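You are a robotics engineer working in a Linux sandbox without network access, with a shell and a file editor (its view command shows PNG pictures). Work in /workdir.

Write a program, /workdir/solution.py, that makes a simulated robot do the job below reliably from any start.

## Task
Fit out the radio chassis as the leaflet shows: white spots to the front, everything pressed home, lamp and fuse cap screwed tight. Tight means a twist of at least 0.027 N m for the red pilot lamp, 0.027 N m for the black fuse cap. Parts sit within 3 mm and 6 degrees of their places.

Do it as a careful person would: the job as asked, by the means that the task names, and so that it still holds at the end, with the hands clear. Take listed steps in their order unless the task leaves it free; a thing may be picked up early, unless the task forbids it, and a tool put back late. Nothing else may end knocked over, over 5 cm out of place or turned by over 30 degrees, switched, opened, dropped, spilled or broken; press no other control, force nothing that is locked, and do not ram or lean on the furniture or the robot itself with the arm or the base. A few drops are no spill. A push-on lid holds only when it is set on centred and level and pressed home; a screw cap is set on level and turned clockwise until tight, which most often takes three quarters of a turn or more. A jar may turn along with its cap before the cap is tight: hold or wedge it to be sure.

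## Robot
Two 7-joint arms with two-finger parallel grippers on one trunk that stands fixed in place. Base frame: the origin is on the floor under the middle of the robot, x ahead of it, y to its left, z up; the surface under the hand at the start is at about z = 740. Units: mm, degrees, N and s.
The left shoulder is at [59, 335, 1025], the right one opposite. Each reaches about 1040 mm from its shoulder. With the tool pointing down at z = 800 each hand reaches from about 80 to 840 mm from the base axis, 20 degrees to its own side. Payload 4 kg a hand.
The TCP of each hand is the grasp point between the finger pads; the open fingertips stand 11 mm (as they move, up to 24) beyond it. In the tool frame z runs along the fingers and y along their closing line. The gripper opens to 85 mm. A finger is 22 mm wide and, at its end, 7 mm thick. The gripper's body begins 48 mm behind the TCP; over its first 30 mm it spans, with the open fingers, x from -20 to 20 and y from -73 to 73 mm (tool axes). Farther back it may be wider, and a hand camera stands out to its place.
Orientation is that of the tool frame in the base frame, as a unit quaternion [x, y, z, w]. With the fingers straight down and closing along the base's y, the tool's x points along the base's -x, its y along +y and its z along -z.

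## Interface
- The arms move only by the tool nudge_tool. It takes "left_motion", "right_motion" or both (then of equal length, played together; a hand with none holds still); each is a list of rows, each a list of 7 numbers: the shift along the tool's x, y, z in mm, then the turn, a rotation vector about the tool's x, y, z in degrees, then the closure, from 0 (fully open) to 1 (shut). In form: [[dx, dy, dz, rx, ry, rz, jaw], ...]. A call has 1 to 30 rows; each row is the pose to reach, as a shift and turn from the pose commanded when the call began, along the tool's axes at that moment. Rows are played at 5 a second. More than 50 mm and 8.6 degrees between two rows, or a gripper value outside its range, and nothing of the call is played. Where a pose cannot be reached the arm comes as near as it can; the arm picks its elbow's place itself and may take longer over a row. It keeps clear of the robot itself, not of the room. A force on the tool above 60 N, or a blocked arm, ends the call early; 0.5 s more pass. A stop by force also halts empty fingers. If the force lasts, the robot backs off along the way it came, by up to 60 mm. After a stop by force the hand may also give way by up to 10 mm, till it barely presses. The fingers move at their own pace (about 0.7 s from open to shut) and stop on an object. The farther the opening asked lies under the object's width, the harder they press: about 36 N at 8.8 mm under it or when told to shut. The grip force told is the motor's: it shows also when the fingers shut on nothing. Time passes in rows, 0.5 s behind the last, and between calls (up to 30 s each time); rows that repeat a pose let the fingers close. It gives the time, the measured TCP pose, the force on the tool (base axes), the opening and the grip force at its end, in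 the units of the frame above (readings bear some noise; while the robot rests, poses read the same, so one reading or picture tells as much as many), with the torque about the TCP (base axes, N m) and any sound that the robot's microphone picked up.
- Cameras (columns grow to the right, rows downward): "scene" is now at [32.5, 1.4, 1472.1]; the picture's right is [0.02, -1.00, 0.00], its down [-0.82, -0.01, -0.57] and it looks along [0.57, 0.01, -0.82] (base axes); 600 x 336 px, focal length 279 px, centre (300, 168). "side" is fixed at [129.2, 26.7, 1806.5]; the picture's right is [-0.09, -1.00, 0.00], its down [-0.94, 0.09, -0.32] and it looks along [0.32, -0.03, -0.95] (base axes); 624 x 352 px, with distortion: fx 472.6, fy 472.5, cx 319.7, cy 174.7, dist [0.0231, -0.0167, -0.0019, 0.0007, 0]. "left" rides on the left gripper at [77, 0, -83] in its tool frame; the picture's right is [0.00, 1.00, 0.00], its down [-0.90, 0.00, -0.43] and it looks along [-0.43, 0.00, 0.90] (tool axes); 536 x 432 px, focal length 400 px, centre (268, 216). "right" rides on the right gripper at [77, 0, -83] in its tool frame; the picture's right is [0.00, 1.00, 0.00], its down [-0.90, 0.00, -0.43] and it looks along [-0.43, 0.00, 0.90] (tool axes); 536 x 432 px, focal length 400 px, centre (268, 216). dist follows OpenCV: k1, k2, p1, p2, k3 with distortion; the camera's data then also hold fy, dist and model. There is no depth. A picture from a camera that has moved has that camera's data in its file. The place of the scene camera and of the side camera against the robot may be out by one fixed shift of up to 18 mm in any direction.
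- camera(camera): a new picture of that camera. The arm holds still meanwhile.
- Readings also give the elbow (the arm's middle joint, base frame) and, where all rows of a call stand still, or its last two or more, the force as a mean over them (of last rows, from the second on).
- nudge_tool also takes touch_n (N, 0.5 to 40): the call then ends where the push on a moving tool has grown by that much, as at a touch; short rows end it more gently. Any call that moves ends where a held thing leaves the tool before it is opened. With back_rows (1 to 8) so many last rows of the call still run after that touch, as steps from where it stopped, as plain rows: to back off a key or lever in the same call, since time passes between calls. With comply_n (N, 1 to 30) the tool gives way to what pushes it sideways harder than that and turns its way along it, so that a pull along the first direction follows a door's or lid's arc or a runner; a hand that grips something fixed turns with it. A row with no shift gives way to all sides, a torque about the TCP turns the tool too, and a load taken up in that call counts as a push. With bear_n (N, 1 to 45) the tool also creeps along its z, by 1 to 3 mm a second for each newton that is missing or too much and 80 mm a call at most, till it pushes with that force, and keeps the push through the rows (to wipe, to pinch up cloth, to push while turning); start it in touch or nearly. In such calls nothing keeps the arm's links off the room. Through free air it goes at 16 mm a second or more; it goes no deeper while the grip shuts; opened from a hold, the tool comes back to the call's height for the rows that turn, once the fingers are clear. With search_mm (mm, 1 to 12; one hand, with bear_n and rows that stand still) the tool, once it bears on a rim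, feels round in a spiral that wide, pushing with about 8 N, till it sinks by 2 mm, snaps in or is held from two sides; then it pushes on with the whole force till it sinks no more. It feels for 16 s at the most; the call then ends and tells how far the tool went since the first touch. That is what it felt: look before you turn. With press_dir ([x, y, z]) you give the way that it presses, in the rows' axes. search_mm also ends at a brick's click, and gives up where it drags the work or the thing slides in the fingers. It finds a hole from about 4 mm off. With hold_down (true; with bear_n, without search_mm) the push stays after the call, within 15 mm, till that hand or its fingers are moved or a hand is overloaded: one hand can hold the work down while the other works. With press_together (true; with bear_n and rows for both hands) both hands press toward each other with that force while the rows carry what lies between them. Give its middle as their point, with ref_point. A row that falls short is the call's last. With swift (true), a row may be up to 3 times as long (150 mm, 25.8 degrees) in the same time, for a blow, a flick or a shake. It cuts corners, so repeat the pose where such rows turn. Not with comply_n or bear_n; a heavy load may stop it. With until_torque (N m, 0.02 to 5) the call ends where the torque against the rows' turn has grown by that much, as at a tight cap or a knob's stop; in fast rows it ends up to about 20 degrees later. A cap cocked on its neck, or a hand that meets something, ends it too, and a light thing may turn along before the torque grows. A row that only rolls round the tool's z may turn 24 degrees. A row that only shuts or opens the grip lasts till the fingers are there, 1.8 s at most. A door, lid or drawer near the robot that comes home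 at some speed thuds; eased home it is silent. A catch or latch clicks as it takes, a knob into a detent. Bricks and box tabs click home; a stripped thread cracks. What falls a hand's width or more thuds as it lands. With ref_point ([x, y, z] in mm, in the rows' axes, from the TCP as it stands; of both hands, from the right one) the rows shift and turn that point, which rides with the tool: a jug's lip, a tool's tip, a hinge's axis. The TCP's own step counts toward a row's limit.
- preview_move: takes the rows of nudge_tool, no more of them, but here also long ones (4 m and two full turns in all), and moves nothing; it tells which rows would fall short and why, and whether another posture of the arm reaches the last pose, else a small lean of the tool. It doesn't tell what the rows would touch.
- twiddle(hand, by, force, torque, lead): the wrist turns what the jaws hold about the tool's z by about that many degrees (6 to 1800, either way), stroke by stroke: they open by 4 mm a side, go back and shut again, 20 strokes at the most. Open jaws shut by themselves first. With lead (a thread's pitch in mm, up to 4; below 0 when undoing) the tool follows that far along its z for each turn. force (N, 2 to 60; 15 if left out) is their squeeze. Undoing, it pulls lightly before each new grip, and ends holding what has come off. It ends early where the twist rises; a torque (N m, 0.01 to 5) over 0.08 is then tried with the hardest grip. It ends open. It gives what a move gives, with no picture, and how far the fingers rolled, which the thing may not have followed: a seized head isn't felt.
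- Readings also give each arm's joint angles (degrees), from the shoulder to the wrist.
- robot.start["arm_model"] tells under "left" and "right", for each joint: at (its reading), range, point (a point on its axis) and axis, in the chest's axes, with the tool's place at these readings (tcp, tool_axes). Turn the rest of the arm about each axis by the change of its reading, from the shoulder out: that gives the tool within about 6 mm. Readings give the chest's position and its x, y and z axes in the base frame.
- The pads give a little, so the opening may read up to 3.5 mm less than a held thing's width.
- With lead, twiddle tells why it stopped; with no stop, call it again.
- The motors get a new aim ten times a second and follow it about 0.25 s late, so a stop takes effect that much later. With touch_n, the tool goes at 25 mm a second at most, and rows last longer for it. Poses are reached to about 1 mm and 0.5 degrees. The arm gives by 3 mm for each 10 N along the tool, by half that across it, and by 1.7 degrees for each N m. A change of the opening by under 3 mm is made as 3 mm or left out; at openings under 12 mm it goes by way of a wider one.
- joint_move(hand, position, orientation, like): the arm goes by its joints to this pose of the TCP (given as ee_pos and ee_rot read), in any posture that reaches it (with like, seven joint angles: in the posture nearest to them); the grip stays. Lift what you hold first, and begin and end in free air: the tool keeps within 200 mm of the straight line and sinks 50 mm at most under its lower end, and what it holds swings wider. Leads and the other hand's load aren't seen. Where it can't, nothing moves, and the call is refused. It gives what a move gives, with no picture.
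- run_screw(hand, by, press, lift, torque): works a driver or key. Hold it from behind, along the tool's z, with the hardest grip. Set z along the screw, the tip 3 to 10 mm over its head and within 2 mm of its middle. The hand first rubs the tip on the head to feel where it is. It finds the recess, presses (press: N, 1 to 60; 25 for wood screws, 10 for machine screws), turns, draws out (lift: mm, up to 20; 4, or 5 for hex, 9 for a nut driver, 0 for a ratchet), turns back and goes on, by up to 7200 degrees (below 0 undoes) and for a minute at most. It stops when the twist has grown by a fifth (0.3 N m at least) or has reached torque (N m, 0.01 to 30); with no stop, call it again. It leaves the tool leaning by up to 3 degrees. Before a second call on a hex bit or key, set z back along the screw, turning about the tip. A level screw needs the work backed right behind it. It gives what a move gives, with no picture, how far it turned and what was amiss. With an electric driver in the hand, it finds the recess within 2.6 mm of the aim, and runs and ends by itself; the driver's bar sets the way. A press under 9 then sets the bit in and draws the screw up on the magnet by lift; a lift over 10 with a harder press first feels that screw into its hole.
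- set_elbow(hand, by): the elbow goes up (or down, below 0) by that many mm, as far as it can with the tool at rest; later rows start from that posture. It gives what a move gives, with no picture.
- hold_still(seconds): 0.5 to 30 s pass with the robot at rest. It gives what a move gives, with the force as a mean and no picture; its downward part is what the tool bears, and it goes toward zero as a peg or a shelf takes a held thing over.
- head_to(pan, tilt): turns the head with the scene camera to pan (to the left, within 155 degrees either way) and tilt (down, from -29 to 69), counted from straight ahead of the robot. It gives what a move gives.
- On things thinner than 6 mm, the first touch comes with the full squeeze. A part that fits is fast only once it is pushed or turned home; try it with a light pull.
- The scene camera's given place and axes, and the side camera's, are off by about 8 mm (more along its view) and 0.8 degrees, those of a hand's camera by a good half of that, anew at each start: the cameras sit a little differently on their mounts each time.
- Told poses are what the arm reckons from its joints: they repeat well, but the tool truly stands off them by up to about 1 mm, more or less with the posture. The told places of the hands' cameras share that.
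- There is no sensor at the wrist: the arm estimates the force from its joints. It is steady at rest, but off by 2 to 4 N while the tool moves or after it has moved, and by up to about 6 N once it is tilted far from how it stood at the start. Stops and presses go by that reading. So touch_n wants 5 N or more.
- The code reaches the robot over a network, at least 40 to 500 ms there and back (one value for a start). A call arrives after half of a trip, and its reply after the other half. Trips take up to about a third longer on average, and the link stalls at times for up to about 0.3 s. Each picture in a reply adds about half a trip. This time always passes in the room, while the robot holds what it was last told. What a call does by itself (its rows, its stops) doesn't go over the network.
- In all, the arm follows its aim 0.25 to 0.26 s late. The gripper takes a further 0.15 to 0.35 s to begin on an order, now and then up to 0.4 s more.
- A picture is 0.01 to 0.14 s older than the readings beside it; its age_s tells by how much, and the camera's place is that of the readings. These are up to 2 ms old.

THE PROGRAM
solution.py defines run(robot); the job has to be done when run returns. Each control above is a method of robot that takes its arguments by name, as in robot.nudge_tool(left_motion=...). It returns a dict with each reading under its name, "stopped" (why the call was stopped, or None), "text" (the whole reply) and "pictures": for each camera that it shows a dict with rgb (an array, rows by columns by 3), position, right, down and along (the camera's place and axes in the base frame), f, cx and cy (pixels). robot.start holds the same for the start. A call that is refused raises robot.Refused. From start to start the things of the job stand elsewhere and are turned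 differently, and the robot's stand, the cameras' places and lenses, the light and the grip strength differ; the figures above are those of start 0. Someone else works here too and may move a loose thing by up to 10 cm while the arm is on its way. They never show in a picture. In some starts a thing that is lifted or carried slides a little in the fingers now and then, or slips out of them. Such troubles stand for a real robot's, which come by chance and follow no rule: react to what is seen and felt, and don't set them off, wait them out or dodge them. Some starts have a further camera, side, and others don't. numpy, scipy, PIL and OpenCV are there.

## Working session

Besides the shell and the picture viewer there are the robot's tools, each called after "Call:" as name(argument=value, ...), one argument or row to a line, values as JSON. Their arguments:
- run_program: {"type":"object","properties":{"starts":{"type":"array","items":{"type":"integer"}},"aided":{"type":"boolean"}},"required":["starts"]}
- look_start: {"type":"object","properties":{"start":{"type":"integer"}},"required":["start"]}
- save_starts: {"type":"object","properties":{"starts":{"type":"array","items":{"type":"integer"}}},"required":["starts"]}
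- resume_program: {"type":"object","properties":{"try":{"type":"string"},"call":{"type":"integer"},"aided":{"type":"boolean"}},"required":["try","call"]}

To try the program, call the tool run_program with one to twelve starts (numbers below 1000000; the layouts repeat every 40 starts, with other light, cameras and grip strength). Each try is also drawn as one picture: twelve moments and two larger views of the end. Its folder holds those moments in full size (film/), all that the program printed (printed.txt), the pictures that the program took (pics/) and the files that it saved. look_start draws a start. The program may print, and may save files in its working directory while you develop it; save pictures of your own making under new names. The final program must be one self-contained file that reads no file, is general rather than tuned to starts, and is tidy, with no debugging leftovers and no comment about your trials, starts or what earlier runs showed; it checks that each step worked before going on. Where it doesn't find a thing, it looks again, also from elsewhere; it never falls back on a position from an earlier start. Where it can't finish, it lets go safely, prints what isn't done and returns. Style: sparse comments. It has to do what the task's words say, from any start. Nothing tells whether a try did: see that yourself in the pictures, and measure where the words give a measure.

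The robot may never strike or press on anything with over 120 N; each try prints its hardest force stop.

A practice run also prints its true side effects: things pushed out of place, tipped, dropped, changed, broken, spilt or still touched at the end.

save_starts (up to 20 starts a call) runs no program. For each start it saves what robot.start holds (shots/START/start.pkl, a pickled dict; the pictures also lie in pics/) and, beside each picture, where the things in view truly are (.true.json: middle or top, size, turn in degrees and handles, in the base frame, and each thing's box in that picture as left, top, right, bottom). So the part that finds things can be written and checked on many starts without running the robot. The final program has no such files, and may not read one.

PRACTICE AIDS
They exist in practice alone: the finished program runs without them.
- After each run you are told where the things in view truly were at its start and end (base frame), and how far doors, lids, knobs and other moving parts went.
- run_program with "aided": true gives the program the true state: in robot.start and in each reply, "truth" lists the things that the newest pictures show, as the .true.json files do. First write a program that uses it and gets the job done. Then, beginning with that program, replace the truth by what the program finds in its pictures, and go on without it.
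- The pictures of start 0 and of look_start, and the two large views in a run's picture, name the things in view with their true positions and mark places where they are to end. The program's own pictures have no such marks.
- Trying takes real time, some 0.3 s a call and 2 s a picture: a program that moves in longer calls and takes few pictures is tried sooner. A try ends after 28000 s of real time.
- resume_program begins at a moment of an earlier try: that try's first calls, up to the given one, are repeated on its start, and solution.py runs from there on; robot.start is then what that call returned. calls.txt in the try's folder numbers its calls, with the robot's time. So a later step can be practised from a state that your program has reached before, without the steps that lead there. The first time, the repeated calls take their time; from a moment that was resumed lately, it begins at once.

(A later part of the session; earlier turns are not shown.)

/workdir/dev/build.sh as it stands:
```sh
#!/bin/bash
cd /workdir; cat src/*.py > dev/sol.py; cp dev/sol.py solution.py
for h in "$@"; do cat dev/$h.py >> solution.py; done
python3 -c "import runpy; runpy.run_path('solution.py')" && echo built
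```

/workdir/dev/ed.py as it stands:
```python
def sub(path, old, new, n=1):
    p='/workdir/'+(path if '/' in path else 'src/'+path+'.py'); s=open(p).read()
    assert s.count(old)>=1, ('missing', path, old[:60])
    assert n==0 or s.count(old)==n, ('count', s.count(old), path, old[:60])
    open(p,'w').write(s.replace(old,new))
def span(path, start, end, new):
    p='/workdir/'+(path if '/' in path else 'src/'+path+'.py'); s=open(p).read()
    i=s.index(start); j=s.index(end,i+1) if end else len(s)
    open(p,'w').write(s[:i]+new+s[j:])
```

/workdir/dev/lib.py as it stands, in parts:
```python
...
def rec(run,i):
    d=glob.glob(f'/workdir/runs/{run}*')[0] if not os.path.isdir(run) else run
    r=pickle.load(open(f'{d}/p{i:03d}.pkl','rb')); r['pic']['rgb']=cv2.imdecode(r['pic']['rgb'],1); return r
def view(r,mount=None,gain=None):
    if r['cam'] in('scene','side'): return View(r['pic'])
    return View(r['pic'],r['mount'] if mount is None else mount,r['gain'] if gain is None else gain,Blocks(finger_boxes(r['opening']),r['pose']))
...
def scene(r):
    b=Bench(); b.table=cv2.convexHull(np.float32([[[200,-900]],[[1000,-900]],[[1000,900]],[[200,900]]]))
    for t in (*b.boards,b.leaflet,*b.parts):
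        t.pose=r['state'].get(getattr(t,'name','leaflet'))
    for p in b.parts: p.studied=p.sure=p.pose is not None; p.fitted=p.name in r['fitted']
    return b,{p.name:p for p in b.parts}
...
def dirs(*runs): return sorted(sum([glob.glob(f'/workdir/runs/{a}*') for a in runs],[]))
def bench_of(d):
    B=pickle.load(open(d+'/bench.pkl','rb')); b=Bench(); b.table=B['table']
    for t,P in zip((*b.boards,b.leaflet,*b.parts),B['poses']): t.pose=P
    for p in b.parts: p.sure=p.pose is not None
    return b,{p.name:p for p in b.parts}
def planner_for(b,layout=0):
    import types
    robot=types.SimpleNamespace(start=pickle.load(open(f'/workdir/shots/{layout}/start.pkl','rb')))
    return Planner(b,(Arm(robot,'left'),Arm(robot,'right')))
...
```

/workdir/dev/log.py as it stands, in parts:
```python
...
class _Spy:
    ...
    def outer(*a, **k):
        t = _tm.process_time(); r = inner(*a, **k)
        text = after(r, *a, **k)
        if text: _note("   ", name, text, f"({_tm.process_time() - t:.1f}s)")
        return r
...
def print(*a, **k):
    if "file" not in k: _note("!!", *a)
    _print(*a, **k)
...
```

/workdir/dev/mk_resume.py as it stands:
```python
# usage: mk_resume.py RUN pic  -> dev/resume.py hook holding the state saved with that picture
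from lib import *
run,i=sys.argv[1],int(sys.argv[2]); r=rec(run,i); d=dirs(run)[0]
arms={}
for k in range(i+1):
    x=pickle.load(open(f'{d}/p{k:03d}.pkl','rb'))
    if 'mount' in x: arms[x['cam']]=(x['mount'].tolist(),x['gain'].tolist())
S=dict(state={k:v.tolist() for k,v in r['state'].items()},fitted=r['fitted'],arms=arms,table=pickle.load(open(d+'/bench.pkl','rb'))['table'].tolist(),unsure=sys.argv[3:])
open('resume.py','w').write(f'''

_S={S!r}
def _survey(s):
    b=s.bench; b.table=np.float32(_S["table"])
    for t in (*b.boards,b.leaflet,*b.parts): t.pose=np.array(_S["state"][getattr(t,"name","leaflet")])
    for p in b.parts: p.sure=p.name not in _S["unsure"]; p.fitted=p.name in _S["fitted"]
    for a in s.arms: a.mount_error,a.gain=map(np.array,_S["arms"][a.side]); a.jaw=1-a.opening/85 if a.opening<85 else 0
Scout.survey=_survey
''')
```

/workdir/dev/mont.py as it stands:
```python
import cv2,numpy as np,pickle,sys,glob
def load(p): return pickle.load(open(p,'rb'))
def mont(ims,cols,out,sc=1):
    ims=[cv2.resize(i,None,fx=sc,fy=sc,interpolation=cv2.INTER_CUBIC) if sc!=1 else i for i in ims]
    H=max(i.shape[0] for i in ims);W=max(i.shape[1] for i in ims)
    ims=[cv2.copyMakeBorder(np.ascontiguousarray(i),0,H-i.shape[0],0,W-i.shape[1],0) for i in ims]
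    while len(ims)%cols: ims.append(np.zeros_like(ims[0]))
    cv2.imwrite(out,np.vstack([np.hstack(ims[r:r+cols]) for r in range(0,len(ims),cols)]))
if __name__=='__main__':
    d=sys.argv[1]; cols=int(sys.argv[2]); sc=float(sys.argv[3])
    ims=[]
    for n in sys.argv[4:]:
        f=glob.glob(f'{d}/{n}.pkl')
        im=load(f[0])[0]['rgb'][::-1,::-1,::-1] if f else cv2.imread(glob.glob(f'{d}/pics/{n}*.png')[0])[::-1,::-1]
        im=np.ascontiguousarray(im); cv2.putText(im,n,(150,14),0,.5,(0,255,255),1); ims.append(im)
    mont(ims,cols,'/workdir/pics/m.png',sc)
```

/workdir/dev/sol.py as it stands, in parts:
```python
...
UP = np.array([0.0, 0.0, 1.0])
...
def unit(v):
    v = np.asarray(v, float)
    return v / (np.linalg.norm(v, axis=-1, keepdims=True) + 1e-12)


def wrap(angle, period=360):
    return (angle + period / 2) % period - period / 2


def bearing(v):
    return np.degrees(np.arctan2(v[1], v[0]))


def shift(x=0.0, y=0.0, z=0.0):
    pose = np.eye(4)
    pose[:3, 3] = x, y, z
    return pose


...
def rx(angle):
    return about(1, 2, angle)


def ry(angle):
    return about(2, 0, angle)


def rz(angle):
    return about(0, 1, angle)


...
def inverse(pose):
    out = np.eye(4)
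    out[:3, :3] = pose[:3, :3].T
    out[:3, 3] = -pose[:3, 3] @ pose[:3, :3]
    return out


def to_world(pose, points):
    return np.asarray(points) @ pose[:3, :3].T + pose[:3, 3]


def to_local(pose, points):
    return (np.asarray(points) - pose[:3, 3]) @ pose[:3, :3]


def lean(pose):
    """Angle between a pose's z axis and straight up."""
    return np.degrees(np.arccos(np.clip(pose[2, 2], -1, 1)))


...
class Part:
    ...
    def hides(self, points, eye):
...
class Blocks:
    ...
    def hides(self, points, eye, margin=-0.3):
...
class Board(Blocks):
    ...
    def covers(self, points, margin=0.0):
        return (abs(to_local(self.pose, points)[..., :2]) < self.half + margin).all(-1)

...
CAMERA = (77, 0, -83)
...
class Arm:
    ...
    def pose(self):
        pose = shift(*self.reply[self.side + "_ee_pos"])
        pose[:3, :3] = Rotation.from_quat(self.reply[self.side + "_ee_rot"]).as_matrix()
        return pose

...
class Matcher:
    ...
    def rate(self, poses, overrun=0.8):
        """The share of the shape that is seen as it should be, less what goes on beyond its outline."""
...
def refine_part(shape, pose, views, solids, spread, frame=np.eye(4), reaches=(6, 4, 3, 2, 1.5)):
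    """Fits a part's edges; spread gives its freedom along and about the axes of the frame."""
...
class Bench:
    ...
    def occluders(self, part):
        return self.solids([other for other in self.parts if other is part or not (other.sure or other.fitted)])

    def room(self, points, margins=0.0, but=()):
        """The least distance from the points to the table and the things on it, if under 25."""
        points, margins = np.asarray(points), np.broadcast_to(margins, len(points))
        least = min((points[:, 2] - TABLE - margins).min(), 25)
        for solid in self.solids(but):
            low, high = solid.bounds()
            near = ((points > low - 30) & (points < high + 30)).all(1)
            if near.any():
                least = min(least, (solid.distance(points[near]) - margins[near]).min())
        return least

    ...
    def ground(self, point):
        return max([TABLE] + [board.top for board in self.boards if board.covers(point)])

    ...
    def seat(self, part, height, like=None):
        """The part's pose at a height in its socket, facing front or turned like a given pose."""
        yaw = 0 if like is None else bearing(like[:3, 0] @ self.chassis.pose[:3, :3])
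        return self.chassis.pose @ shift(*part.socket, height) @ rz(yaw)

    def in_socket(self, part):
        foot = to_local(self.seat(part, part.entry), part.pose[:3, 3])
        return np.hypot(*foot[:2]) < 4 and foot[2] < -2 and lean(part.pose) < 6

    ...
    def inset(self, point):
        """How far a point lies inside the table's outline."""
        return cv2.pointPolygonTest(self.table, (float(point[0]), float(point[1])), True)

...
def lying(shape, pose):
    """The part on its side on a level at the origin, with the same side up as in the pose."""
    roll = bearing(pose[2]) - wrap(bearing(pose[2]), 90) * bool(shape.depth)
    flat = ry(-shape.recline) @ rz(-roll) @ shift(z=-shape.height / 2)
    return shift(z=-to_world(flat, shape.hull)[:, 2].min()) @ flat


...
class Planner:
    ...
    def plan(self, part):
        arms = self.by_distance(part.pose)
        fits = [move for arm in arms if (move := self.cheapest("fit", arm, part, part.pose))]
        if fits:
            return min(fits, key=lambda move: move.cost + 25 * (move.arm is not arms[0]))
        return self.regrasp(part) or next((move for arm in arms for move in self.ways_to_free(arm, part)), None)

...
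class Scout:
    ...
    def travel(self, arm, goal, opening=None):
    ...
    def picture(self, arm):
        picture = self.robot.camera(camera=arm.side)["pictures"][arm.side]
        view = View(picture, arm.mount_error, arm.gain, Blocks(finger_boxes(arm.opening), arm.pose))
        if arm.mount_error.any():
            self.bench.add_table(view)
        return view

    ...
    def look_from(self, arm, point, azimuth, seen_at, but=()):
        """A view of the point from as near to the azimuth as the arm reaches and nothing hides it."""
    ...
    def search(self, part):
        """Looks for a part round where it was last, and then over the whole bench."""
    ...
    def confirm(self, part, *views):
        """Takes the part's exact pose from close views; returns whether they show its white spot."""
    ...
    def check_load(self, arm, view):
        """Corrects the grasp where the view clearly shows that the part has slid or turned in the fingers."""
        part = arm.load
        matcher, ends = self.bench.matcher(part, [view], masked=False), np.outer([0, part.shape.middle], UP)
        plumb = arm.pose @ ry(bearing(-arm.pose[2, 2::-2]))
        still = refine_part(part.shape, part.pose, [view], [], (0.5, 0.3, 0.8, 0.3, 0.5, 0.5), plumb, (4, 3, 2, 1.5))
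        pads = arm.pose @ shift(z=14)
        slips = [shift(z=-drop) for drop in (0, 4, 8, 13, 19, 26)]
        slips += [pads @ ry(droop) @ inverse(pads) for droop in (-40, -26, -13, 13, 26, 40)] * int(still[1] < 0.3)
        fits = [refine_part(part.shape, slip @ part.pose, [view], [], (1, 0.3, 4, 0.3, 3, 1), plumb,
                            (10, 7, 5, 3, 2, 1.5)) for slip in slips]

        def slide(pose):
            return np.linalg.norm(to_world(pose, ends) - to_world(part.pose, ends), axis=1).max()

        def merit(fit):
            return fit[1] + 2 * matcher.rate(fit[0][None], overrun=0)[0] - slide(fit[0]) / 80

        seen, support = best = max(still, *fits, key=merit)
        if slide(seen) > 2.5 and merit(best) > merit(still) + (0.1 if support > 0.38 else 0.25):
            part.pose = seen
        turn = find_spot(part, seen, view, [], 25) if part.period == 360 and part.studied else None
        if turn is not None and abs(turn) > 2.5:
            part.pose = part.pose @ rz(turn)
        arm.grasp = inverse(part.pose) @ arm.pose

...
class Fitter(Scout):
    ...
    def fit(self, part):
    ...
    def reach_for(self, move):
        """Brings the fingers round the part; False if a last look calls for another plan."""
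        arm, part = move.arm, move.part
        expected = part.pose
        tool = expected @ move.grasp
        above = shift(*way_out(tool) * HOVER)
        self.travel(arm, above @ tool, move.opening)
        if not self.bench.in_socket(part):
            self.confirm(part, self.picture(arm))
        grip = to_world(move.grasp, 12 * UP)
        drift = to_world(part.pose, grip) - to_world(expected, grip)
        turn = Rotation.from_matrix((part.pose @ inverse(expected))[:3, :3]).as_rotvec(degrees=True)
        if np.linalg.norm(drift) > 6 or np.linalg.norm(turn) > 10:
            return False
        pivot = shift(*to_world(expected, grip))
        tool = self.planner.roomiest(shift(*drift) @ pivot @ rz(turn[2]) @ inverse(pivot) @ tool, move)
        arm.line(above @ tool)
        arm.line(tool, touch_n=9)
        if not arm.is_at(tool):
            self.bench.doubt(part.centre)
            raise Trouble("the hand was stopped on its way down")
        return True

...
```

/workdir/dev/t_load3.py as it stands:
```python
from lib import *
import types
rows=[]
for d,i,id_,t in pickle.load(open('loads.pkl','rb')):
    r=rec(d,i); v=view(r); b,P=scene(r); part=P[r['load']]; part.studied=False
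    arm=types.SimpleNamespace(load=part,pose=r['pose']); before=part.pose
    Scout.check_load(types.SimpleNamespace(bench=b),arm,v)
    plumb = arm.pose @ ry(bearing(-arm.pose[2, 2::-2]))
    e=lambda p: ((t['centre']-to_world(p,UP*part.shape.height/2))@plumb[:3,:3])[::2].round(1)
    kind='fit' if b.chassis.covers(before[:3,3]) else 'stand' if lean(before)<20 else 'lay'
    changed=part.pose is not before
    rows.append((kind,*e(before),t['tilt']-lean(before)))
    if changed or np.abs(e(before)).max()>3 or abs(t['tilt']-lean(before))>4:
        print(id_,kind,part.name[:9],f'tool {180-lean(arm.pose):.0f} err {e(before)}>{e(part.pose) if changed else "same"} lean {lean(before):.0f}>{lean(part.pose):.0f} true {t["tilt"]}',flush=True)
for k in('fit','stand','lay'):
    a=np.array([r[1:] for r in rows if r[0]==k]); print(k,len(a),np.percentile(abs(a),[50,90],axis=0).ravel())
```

```bash
cd /workdir/dev && cat > tmp.py <<'E'
from lib import *
import types
for d,i,id_,t in pickle.load(open('loads.pkl','rb')):
    r=rec(d,i); b,P=scene(r); part=P[r['load']]
    if b.chassis.covers(part.pose[:3,3]) or lean(part.pose)>20: continue
    view_=view(r); arm=types.SimpleNamespace(load=part,pose=r['pose']); before=part.pose
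    matcher, ends = b.matcher(part, [view_], masked=False), np.outer([0, part.shape.middle], UP)
    plumb = arm.pose @ ry(bearing(-arm.pose[2, 2::-2]))
    still = refine_part(part.shape, part.pose, [view_], [], (0.5, 0.3, 0.8, 0.3, 0.5, 0.5), plumb, (4, 3, 2, 1.5))
    slide=lambda pose: np.linalg.norm(to_world(pose, ends) - to_world(part.pose, ends), axis=1).max()
    merit=lambda fit: fit[1] + 2 * matcher.rate(fit[0][None], overrun=0)[0] - slide(fit[0]) / 80
    e=lambda p: ((t['centre']-to_world(p,UP*part.shape.height/2))@plumb[:3,:3])[::2].round(1)
    s=''; show=np.abs(e(before)).max()>3
    for g in (3,0.3):
        best=max((refine_part(part.shape, shift(z=-dr) @ part.pose, [view_], [], (1, 0.3, 4, 0.3, g, 1), plumb,(10, 7, 5, 3, 2, 1.5)) for dr in (0,4,8,13,19,26)),key=merit)
        gain=merit(best)-merit(still); show|=gain>.1 and slide(best[0])>2.5
        s+=f' | {e(best[0])} l{lean(best[0]):.0f} sup {best[1]:.2f} gain {gain:.2f}'
    if show: print(id_[4:],part.name[:7],f'view {np.degrees(np.arccos(unit(view_.eye-part.centre)[2])):.0f} {e(before)} t{t["tilt"]} sup {still[1]:.2f}'+s)
E
python3 tmp.py
```

```text
129.048 crystal view 10 [-0.4 -2.1] t0 sup 0.57 | [-1.9 -2.1] l6 sup 1.00 gain 0.40 | [ 0.5 -1.6] l0 sup 0.57 gain 0.01
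129.054 blue co view 8 [0.2 0.2] t1 sup 0.72 | [-1.8 -1.9] l3 sup 0.98 gain 0.22 | [-1.4 -6. ] l0 sup 0.76 gain 0.00
153.089 gold va view 85 [-0.3  1.7] t1 sup 0.43 | [-0.7  0.8] l3 sup 0.61 gain 0.16 | [0.8 0.8] l0 sup 0.57 gain 0.12
167.046 crystal view 8 [-0.4 -1.6] t1 sup 0.55 | [-2.1 -1.9] l4 sup 1.00 gain 0.42 | [-0.6 -0.5] l0 sup 0.55 gain -0.03
182.088 green c view 93 [-7.3  1.3] t3 sup 0.53 | [-7.2  0.6] l3 sup 0.32 gain -0.15 | [-7.9  1.7] l0 sup 0.45 gain -0.09
184.125 red val view 93 [-1.7  1.2] t1 sup 0.19 | [-2.2  1.1] l3 sup 0.45 gain 0.22 | [-0.2  1.5] l1 sup 0.33 gain 0.14
200.091 gold va view 20 [-0.2  1.2] t0 sup 0.45 | [-0.1  0.8] l1 sup 0.63 gain 0.18 | [0.8 3.5] l0 sup 0.61 gain 0.11
202.078 gold va view 11 [1.  0.2] t1 sup 0.63 | [0.7 3.3] l0 sup 0.75 gain 0.08 | [1.3 3.8] l0 sup 0.83 gain 0.16
202.086 red val view 92 [0.3 1.4] t1 sup 0.54 | [-0.   1.3] l3 sup 0.70 gain 0.14 | [0.5 1.7] l1 sup 0.52 gain -0.02
206.042 blue co view 6 [1.7 2. ] t0 sup 0.84 | [-0.1 -1.3] l1 sup 0.97 gain 0.11 | [ 0.2 -1.6] l0 sup 0.83 gain -0.02
208.052 blue co view 7 [ 1.  -0.1] t1 sup 0.60 | [-0.  -4.1] l1 sup 0.98 gain 0.38 | [ 0.3 -4.7] l1 sup 0.79 gain 0.18
214.042 crystal view 9 [-0.3 -2.1] t0 sup 0.48 | [-1.8 -1.9] l6 sup 0.94 gain 0.43 | [ 0.4 -0.8] l0 sup 0.54 gain 0.04
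227.058 green c view 64 [-3.7  1.7] t4 sup 0.34 | [-2.9  1.8] l3 sup 0.57 gain 0.23 | [-3.4  0.8] l0 sup 0.35 gain -0.00
227.114 gold va view 79 [-3.8  2.2] t2 sup 0.66 | [-3.5  2.8] l1 sup 0.59 gain -0.07 | [-3.6  2.9] l0 sup 0.58 gain -0.08
226.047 crystal view 11 [-0.1 -1.4] t0 sup 0.53 | [-1.7 -1.2] l7 sup 0.98 gain 0.44 | [ 1.  -0.4] l0 sup 0.55 gain 0.01
228.088 grey va view 81 [-0.4  0.6] t0 sup 0.43 | [-1.1  1.5] l2 sup 0.63 gain 0.16 | [-0.9  1.5] l0 sup 0.45 gain -0.01
250.086 gold va view 5 [0.9 1.9] t0 sup 0.24 | [ 0.4 -2.1] l4 sup 0.54 gain 0.29 | [-0.3  3.9] l0 sup 0.52 gain 0.29
1013.022 crystal view 21 [0.4 1. ] t0 sup 0.56 | [ 1.  -0.6] l2 sup 0.88 gain 0.67 | [-0.1 -3.4] l0 sup 0.87 gain 0.33
1013.044 blue co view 24 [0.8 3.2] t3 sup 0.25 | [ 0.4 -2.2] l1 sup 0.43 gain 0.26 | [ 0.5 -1.2] l0 sup 0.42 gain 0.26
```

```bash
cd /workdir/dev && cat > e28.py <<'E'
from ed import *
span('g_scout','        pads = arm.pose @ shift(z=14)\n','        def slide(pose):','''        pads, end_on = arm.pose @ shift(z=14), abs(unit(view.eye - part.centre) @ part.pose[:3, 2]) > 0.9
        slips = [(shift(z=-drop), 0.4 if end_on else 3) for drop in (0, 4, 8, 13, 19, 26)]
        if still[1] < (0.18 if end_on else 0.3):
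            slips += [(pads @ ry(droop) @ inverse(pads), 3) for droop in (-40, -26, -13, 13, 26, 40)]
        fits = [refine_part(part.shape, slip @ part.pose, [view], [], (1, 0.3, 4, 0.3, swing, 1), plumb,
                            (10, 7, 5, 3, 2, 1.5)) for slip, swing in slips]

''')
sub('h_fit','''        self.travel(arm, above @ tool, move.opening)
        if not self.bench.in_socket(part):
            self.confirm(part, self.picture(arm))
''','''        loose = not self.bench.in_socket(part)
        hidden = self.bench.hidden_share(part, to_world(above @ tool, CAMERA)) > 0.45
        if loose and hidden:
            self.confirm(part, self.look_from(arm, part.centre, bearing(tool[:3, 0]), (0, 0, 110), [part]))
        self.travel(arm, above @ tool, move.opening)
        if loose and not hidden:
            self.confirm(part, self.picture(arm))
''')
sub('e_bench','''    def room(self, points''','''    def hidden_share(self, part, eye):
        """How much of the part's near side other things hide from the eye."""
        facing = ((to_local(part.pose, eye) - part.shape.centres) * part.shape.normals).sum(-1) > 0
        points = to_world(part.pose, part.shape.centres[facing])
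        points += 3 * unit(eye - points)
        return np.any([solid.hides(points, eye) for solid in self.occluders(part)], 0).mean()

    def room(self, points''')
E
python3 e28.py && cd .. && dev/build.sh log && cd dev && python3 t_load3.py | grep -v " lay " | cut -c5- | awk '{$1=$1};1' | grep -v "same" ; cat > tmp.py <<'E'
from lib import *
import re
# hidden share at the hover looks
H=[]
for d in dirs('019','020','021'):
    L=open(d+'/log.txt').read().split('\n')
    for k,l in enumerate(L):
        m=re.match(r'    plan (.*) (FIT|STAND|LAY|DRAG|TOW)',l)
        if not m: continue
        for j in range(k+1,k+7):
            p=re.search(r'PIC(\d+)',L[j])
            if p:
                q=re.search(r'merit=([\d.]+)',L[j+1])
                if q:
                    r=pickle.load(open(f'{d}/p{int(p[1]):03d}.pkl','rb')); b,P=scene(r)
                    H.append((round(b.hidden_share(P[m[1]],to_world(r['pose'],CAMERA)),2),float(q[1]),m[1][:6]))
                break
print(len(H),[(float(a),b,c) for a,b,c in sorted(H) if a>.1])
E
python3 tmp.py
```

```text
built
133.051 fit crystal tool 0 err [-1.8 3.5]>[-0.9 -1.2] lean 0>0 true 0
153.089 stand gold valv tool 52 err [-0.3 1.7]>[-0.7 0.8] lean 0>3 true 1
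142.011 fit fuse cap tool 23 err [0.3 0.4]>[-0. 3.] lean 0>0 true 0
166.070 fit can over tool 16 err [2. 1.6]>[ 0.7 -0.2] lean 0>1 true 1
176.054 fit yellow co tool 0 err [0.8 2.3]>[ 1.1 -0.1] lean 0>1 true 0
176.057 fit green coi tool 16 err [1.1 3.3]>[0.7 0.7] lean 1>1 true 1
182.038 stand crystal tool 53 err [-0.3 -1.4]>[-0.9 -7.3] lean 0>0 true 0
184.125 stand red valve tool 60 err [-1.7 1.2]>[-2.2 1.1] lean 1>3 true 1
190.047 fit blue coil tool 7 err [-1. 2.6]>[-0.2 -0.3] lean 0>1 true 0
190.060 fit can over tool 14 err [0.9 4.9]>[-0.1 0.4] lean 0>0 true 3
200.047 fit blue coil tool 0 err [0.1 0.6]>[ 1.1 -1.5] lean 0>1 true 0
200.067 fit can over tool 1 err [0.2 8.4]>[0. 0.3] lean 0>1 true 0
200.091 stand gold valv tool 60 err [-0.2 1.2]>[0.8 3.4] lean 0>0 true 0
201.080 fit yellow co tool 1 err [0.1 0.6]>[-0.1 -1.5] lean 0>4 true 1
202.078 stand gold valv tool 52 err [1. 0.2]>[1.2 3.5] lean 0>0 true 1
202.086 stand red valve tool 60 err [0.3 1.4]>[-0. 1.3] lean 1>3 true 1
203.062 fit green coi tool 0 err [-1.5 1.9]>[-0.4 -0.8] lean 0>2 true 1
203.066 fit can over tool 1 err [1.2 3. ]>[0.6 0.2] lean 0>1 true 0
205.064 fit crystal tool 0 err [0.4 0.1]>[ 1.2 -2.7] lean 0>2 true 0
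208.052 stand blue coil tool 45 err [ 1. -0.1]>[ 0.1 -4.4] lean 0>1 true 1
211.040 fit capacitor tool 0 err [-0.1 10.2]>[ 0.1 -0.5] lean 0>0 true 1
227.058 stand green coi tool 30 err [-3.7 1.7]>[-2.9 1.8] lean 0>3 true 4
219.040 fit crystal tool 1 err [0.7 0.8]>[ 1.8 -1.8] lean 0>2 true 0
225.047 fit yellow co tool 0 err [0.1 3.5]>[ 0.8 -0.5] lean 0>0 true 0
228.088 stand grey valv tool 45 err [-0.4 0.6]>[-1.1 1.5] lean 0>2 true 0
231.067 fit can over tool 7 err [-1.3 3.3]>[-0.5 0.5] lean 0>1 true 1
1013.022 stand crystal tool 60 err [0.4 1. ]>[-0.1 -3.5] lean 0>1 true 0
1013.044 stand blue coil tool 60 err [0.8 3.2]>[ 0.5 -1.2] lean 0>0 true 3
583 [0.6 0.3 0.29 1.3 0.9 0.84]
d 151 [0.5 0.7 0.4 1.4 1.9 1.54]
74 [0.7 0.5 0.39 2.08 3.17 5.01]
604 [(0.11, 0.9, 'yellow'), (0.27, 0.81, 'blue c'), (0.3, 0.63, 'yellow'), (0.31, 0.79, 'capaci'), (0.31, 0.95, 'crysta'), (0.45, 0.66, 'yellow'), (0.7, 0.51, 'blue c'), (0.72, 0.3, 'blue c'), (0.79, 0.0, 'blue c'), (0.81, 0.05, 'blue c'), (0.83, 0.0, 'blue c'), (0.83, 0.0, 'blue c'), (0.84, 0.0, 'blue c'), (0.85, 0.0, 'blue c'), (0.91, 0.0, 'blue c')]
```

```bash
cd /workdir/dev && python3 - <<'E'
from ed import *
sub('g_scout','- slide(fit[0]) / 80','- slide(fit[0]) / (25 if end_on else 80)')
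E
cd .. && dev/build.sh log && cd dev && python3 t_load3.py | grep -v " lay " | cut -c5- | awk '{$1=$1};1' | grep -v "same" | grep "stand\|190.060\|fuse"; cd ..;  dev/build.sh resume upto4 log
```

```text
built
153.089 stand gold valv tool 52 err [-0.3 1.7]>[-0.7 0.8] lean 0>3 true 1
184.125 stand red valve tool 60 err [-1.7 1.2]>[-2.2 1.1] lean 1>3 true 1
190.060 fit can over tool 14 err [0.9 4.9]>[-0.1 0.4] lean 0>0 true 3
202.086 stand red valve tool 60 err [0.3 1.4]>[-0. 1.3] lean 1>3 true 1
208.052 stand blue coil tool 45 err [ 1. -0.1]>[ 0.1 -4.4] lean 0>1 true 1
227.058 stand green coi tool 30 err [-3.7 1.7]>[-2.9 1.8] lean 0>3 true 4
228.088 stand grey valv tool 45 err [-0.4 0.6]>[-1.1 1.5] lean 0>2 true 0
1013.022 stand crystal tool 60 err [0.4 1. ]>[-0.1 -3.5] lean 0>1 true 0
1013.044 stand blue coil tool 60 err [0.8 3.2]>[ 0.5 -1.2] lean 0>0 true 3
built
```

Call:
resume_program(
  try="020_start1013",
  call=182,
  aided=true,
)

```text
start 1013: the program ran to its end; ended at 997 s after 277 calls; force stops 0; side effects: none; picture: runs/022_start1013/film.png
truly, at the start (base frame, mm): radio chassis middle [577.0, -162.0, 793.0], turned -4.0 degrees; black fuse cap middle [468.0, -476.0, 762.0], turned -105.0 degrees; red pilot lamp middle [489.0, -399.0, 764.0], turned -105.0 degrees; tuning knob middle [402.0, -416.0, 768.0], turned -105.0 degrees; small radio knob middle [422.0, -339.0, 768.0], turned -105.0 degrees; small radio knob middle [381.0, -494.0, 768.0], turned -105.0 degrees; black crystal holder middle [530.0, 169.0, 768.0], turned -104.0 degrees; orange capacitor middle [602.0, 89.0, 782.0], turned -104.0 degrees; green plug-in coil middle [806.0, 264.0, 754.0], turned -3.0 degrees; yellow plug-in coil middle [573.0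, -28.0, 754.0], turned -146.0 degrees; blue plug-in coil middle [772.0, -2.0, 754.0], turned 167.0 degrees; screening can middle [587.0, -383.0, 791.0], turned -105.0 degrees; screening can middle [566.0, -461.0, 791.0], turned -105.0 degrees; screening can middle [545.0, -538.0, 791.0], turned -105.0 degrees; red radio valve middle [806.0, 137.0, 756.0], turned 146.0 degrees; gold radio valve middle [733.0, 241.0, 793.0], turned -104.0 degrees
truly, at the end (base frame, mm): radio chassis middle [577.0, -162.0, 793.0], turned -4.0 degrees; black fuse cap middle [714.0, -184.0, 809.0], turned -75.0 degrees; red pilot lamp middle [628.0, -234.0, 812.0], turned 0.0 degrees; tuning knob middle [450.0, -221.0, 807.0], turned -71.0 degrees; small radio knob middle [512.0, -225.0, 807.0], turned -86.0 degrees; small radio knob middle [568.0, -229.0, 807.0], turned -61.0 degrees; black crystal holder middle [690.0, -236.0, 804.0], turned -4.0 degrees; orange capacitor middle [664.0, -174.0, 818.0], turned -4.0 degrees; green plug-in coil middle [455.0, -153.0, 813.0], turned -4.0 degrees; yellow plug-in coil middle [527.0, -158.0, 813.0], turned -4.0 degrees; blue plug-in coil middle [599.0, -163.0, 813.0], turned -4.0 degrees; screening can middle [587.0, -383.0, 791.0], turned -105.0 degrees; screening can middle [566.0, -461.0, 791.0], turned -105.0 degrees; screening can middle [545.0, -538.0, 791.0], turned -105.0 degrees; red radio valve middle [806.0, 137.0, 756.0], turned 146.0 degrees; gold radio valve middle [733.0, 241.0, 793.0], turned -104.0 degrees
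Not done: can over the green coil, can over the yellow coil, can over the blue coil, clear valve, grey valve, gold valve, red valve.
real 633 cpu 40 pics 49
```

```bash
cd /workdir && dev/build.sh log && cp -r src bak/src_09
cd dev && cat > t_drop.py <<'E'
"""offline: plan chains from random landing poses; t_drop.py first count"""
from lib import *
D=dirs('019','020')
def case(seed):
    g=np.random.default_rng(seed); d=D[g.integers(len(D))]; n=int(d.split('start')[-1])%40; b,P=bench_of(d)
    k=g.integers(len(b.parts)); p=b.parts[k]
    if any(q.pose is None for q in b.parts): return None
    for q in b.parts[:k]: q.pose,q.fitted=b.seat(q,q.home),True
    src=p.centre; dst=b.seat(p,0)[:3,3]; s=p.shape
    def place(xy,R):
        z=b.ground(np.r_[xy,0]); pose=shift(*xy,z)@R; body=to_world(pose,s.hull); up=body[body[:,2]>z+3]
        return pose,(b.room(up,but=[p])>0.3 and b.inset(np.r_[xy,0])>25)
    for _ in range(200):
        xy=(src+g.random()*(dst-src))[:2]+g.normal(size=2)*35; yaw=g.random()*360
        if g.random()<.4 and not s.depth: yaw=bearing((b.chassis if g.random()<.6 else b.rack).pose[:3,0])+90*g.integers(4)+g.normal()*2
        flat=p.kind=='push' and g.random()<.65
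        R=rz(yaw)@(np.eye(4) if g.random()<.5 else shift(z=s.height)@rx(180)) if flat else rz(yaw)@lying(s,ry(-90)@rz(90*g.integers(4)))
        pose,ok=place(xy,R)
        if not ok: continue
        way=rz(yaw+90*g.choice([-1,1]))[:2,0]
        for _ in range(int(g.random()*(30 if flat or s.depth else 160))):
            nxt,ok=place(xy+way,R)
            if not ok or nxt[2,3]!=pose[2,3]: break
            xy,pose=xy+way,nxt
        p.pose=pose; return b,p,n
if __name__=='__main__':
  for seed in (range(int(sys.argv[1]),int(sys.argv[1])+int(sys.argv[2])) if sys.argv[1]!='-' else map(int,sys.argv[2:])):
    c=case(seed)
    if not c: continue
    b,p,n=c; pl=planner_for(b,n); t=time.time(); chain=[]
    where=f"{p.name} on {b.ground(p.centre):.0f} at {to_local(b.chassis.pose,p.centre)[:2].round()} ax {wrap(bearing(p.pose[:3,2]@b.chassis.pose[:3,:3])):.0f} lean {lean(p.pose):.0f}"
    for k in range(7):
        m=pl.plan(p); chain.append('NONE' if not m else m.purpose+('' if m.part is p else '*'))
        if not m or m.purpose=='fit': break
        m.part.pose=m.target
    print('ok ' if chain[-1]=='fit' else 'BAD',seed,'L',n,where,' '.join(chain),round(time.time()-t),flush=True)
E
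(OMP_NUM_THREADS=1 nohup python3 t_drop.py 0 300 > drop_a.txt 2>&1 &) ; sleep 45; cat drop_a.txt | head -20
```

```text
built
```

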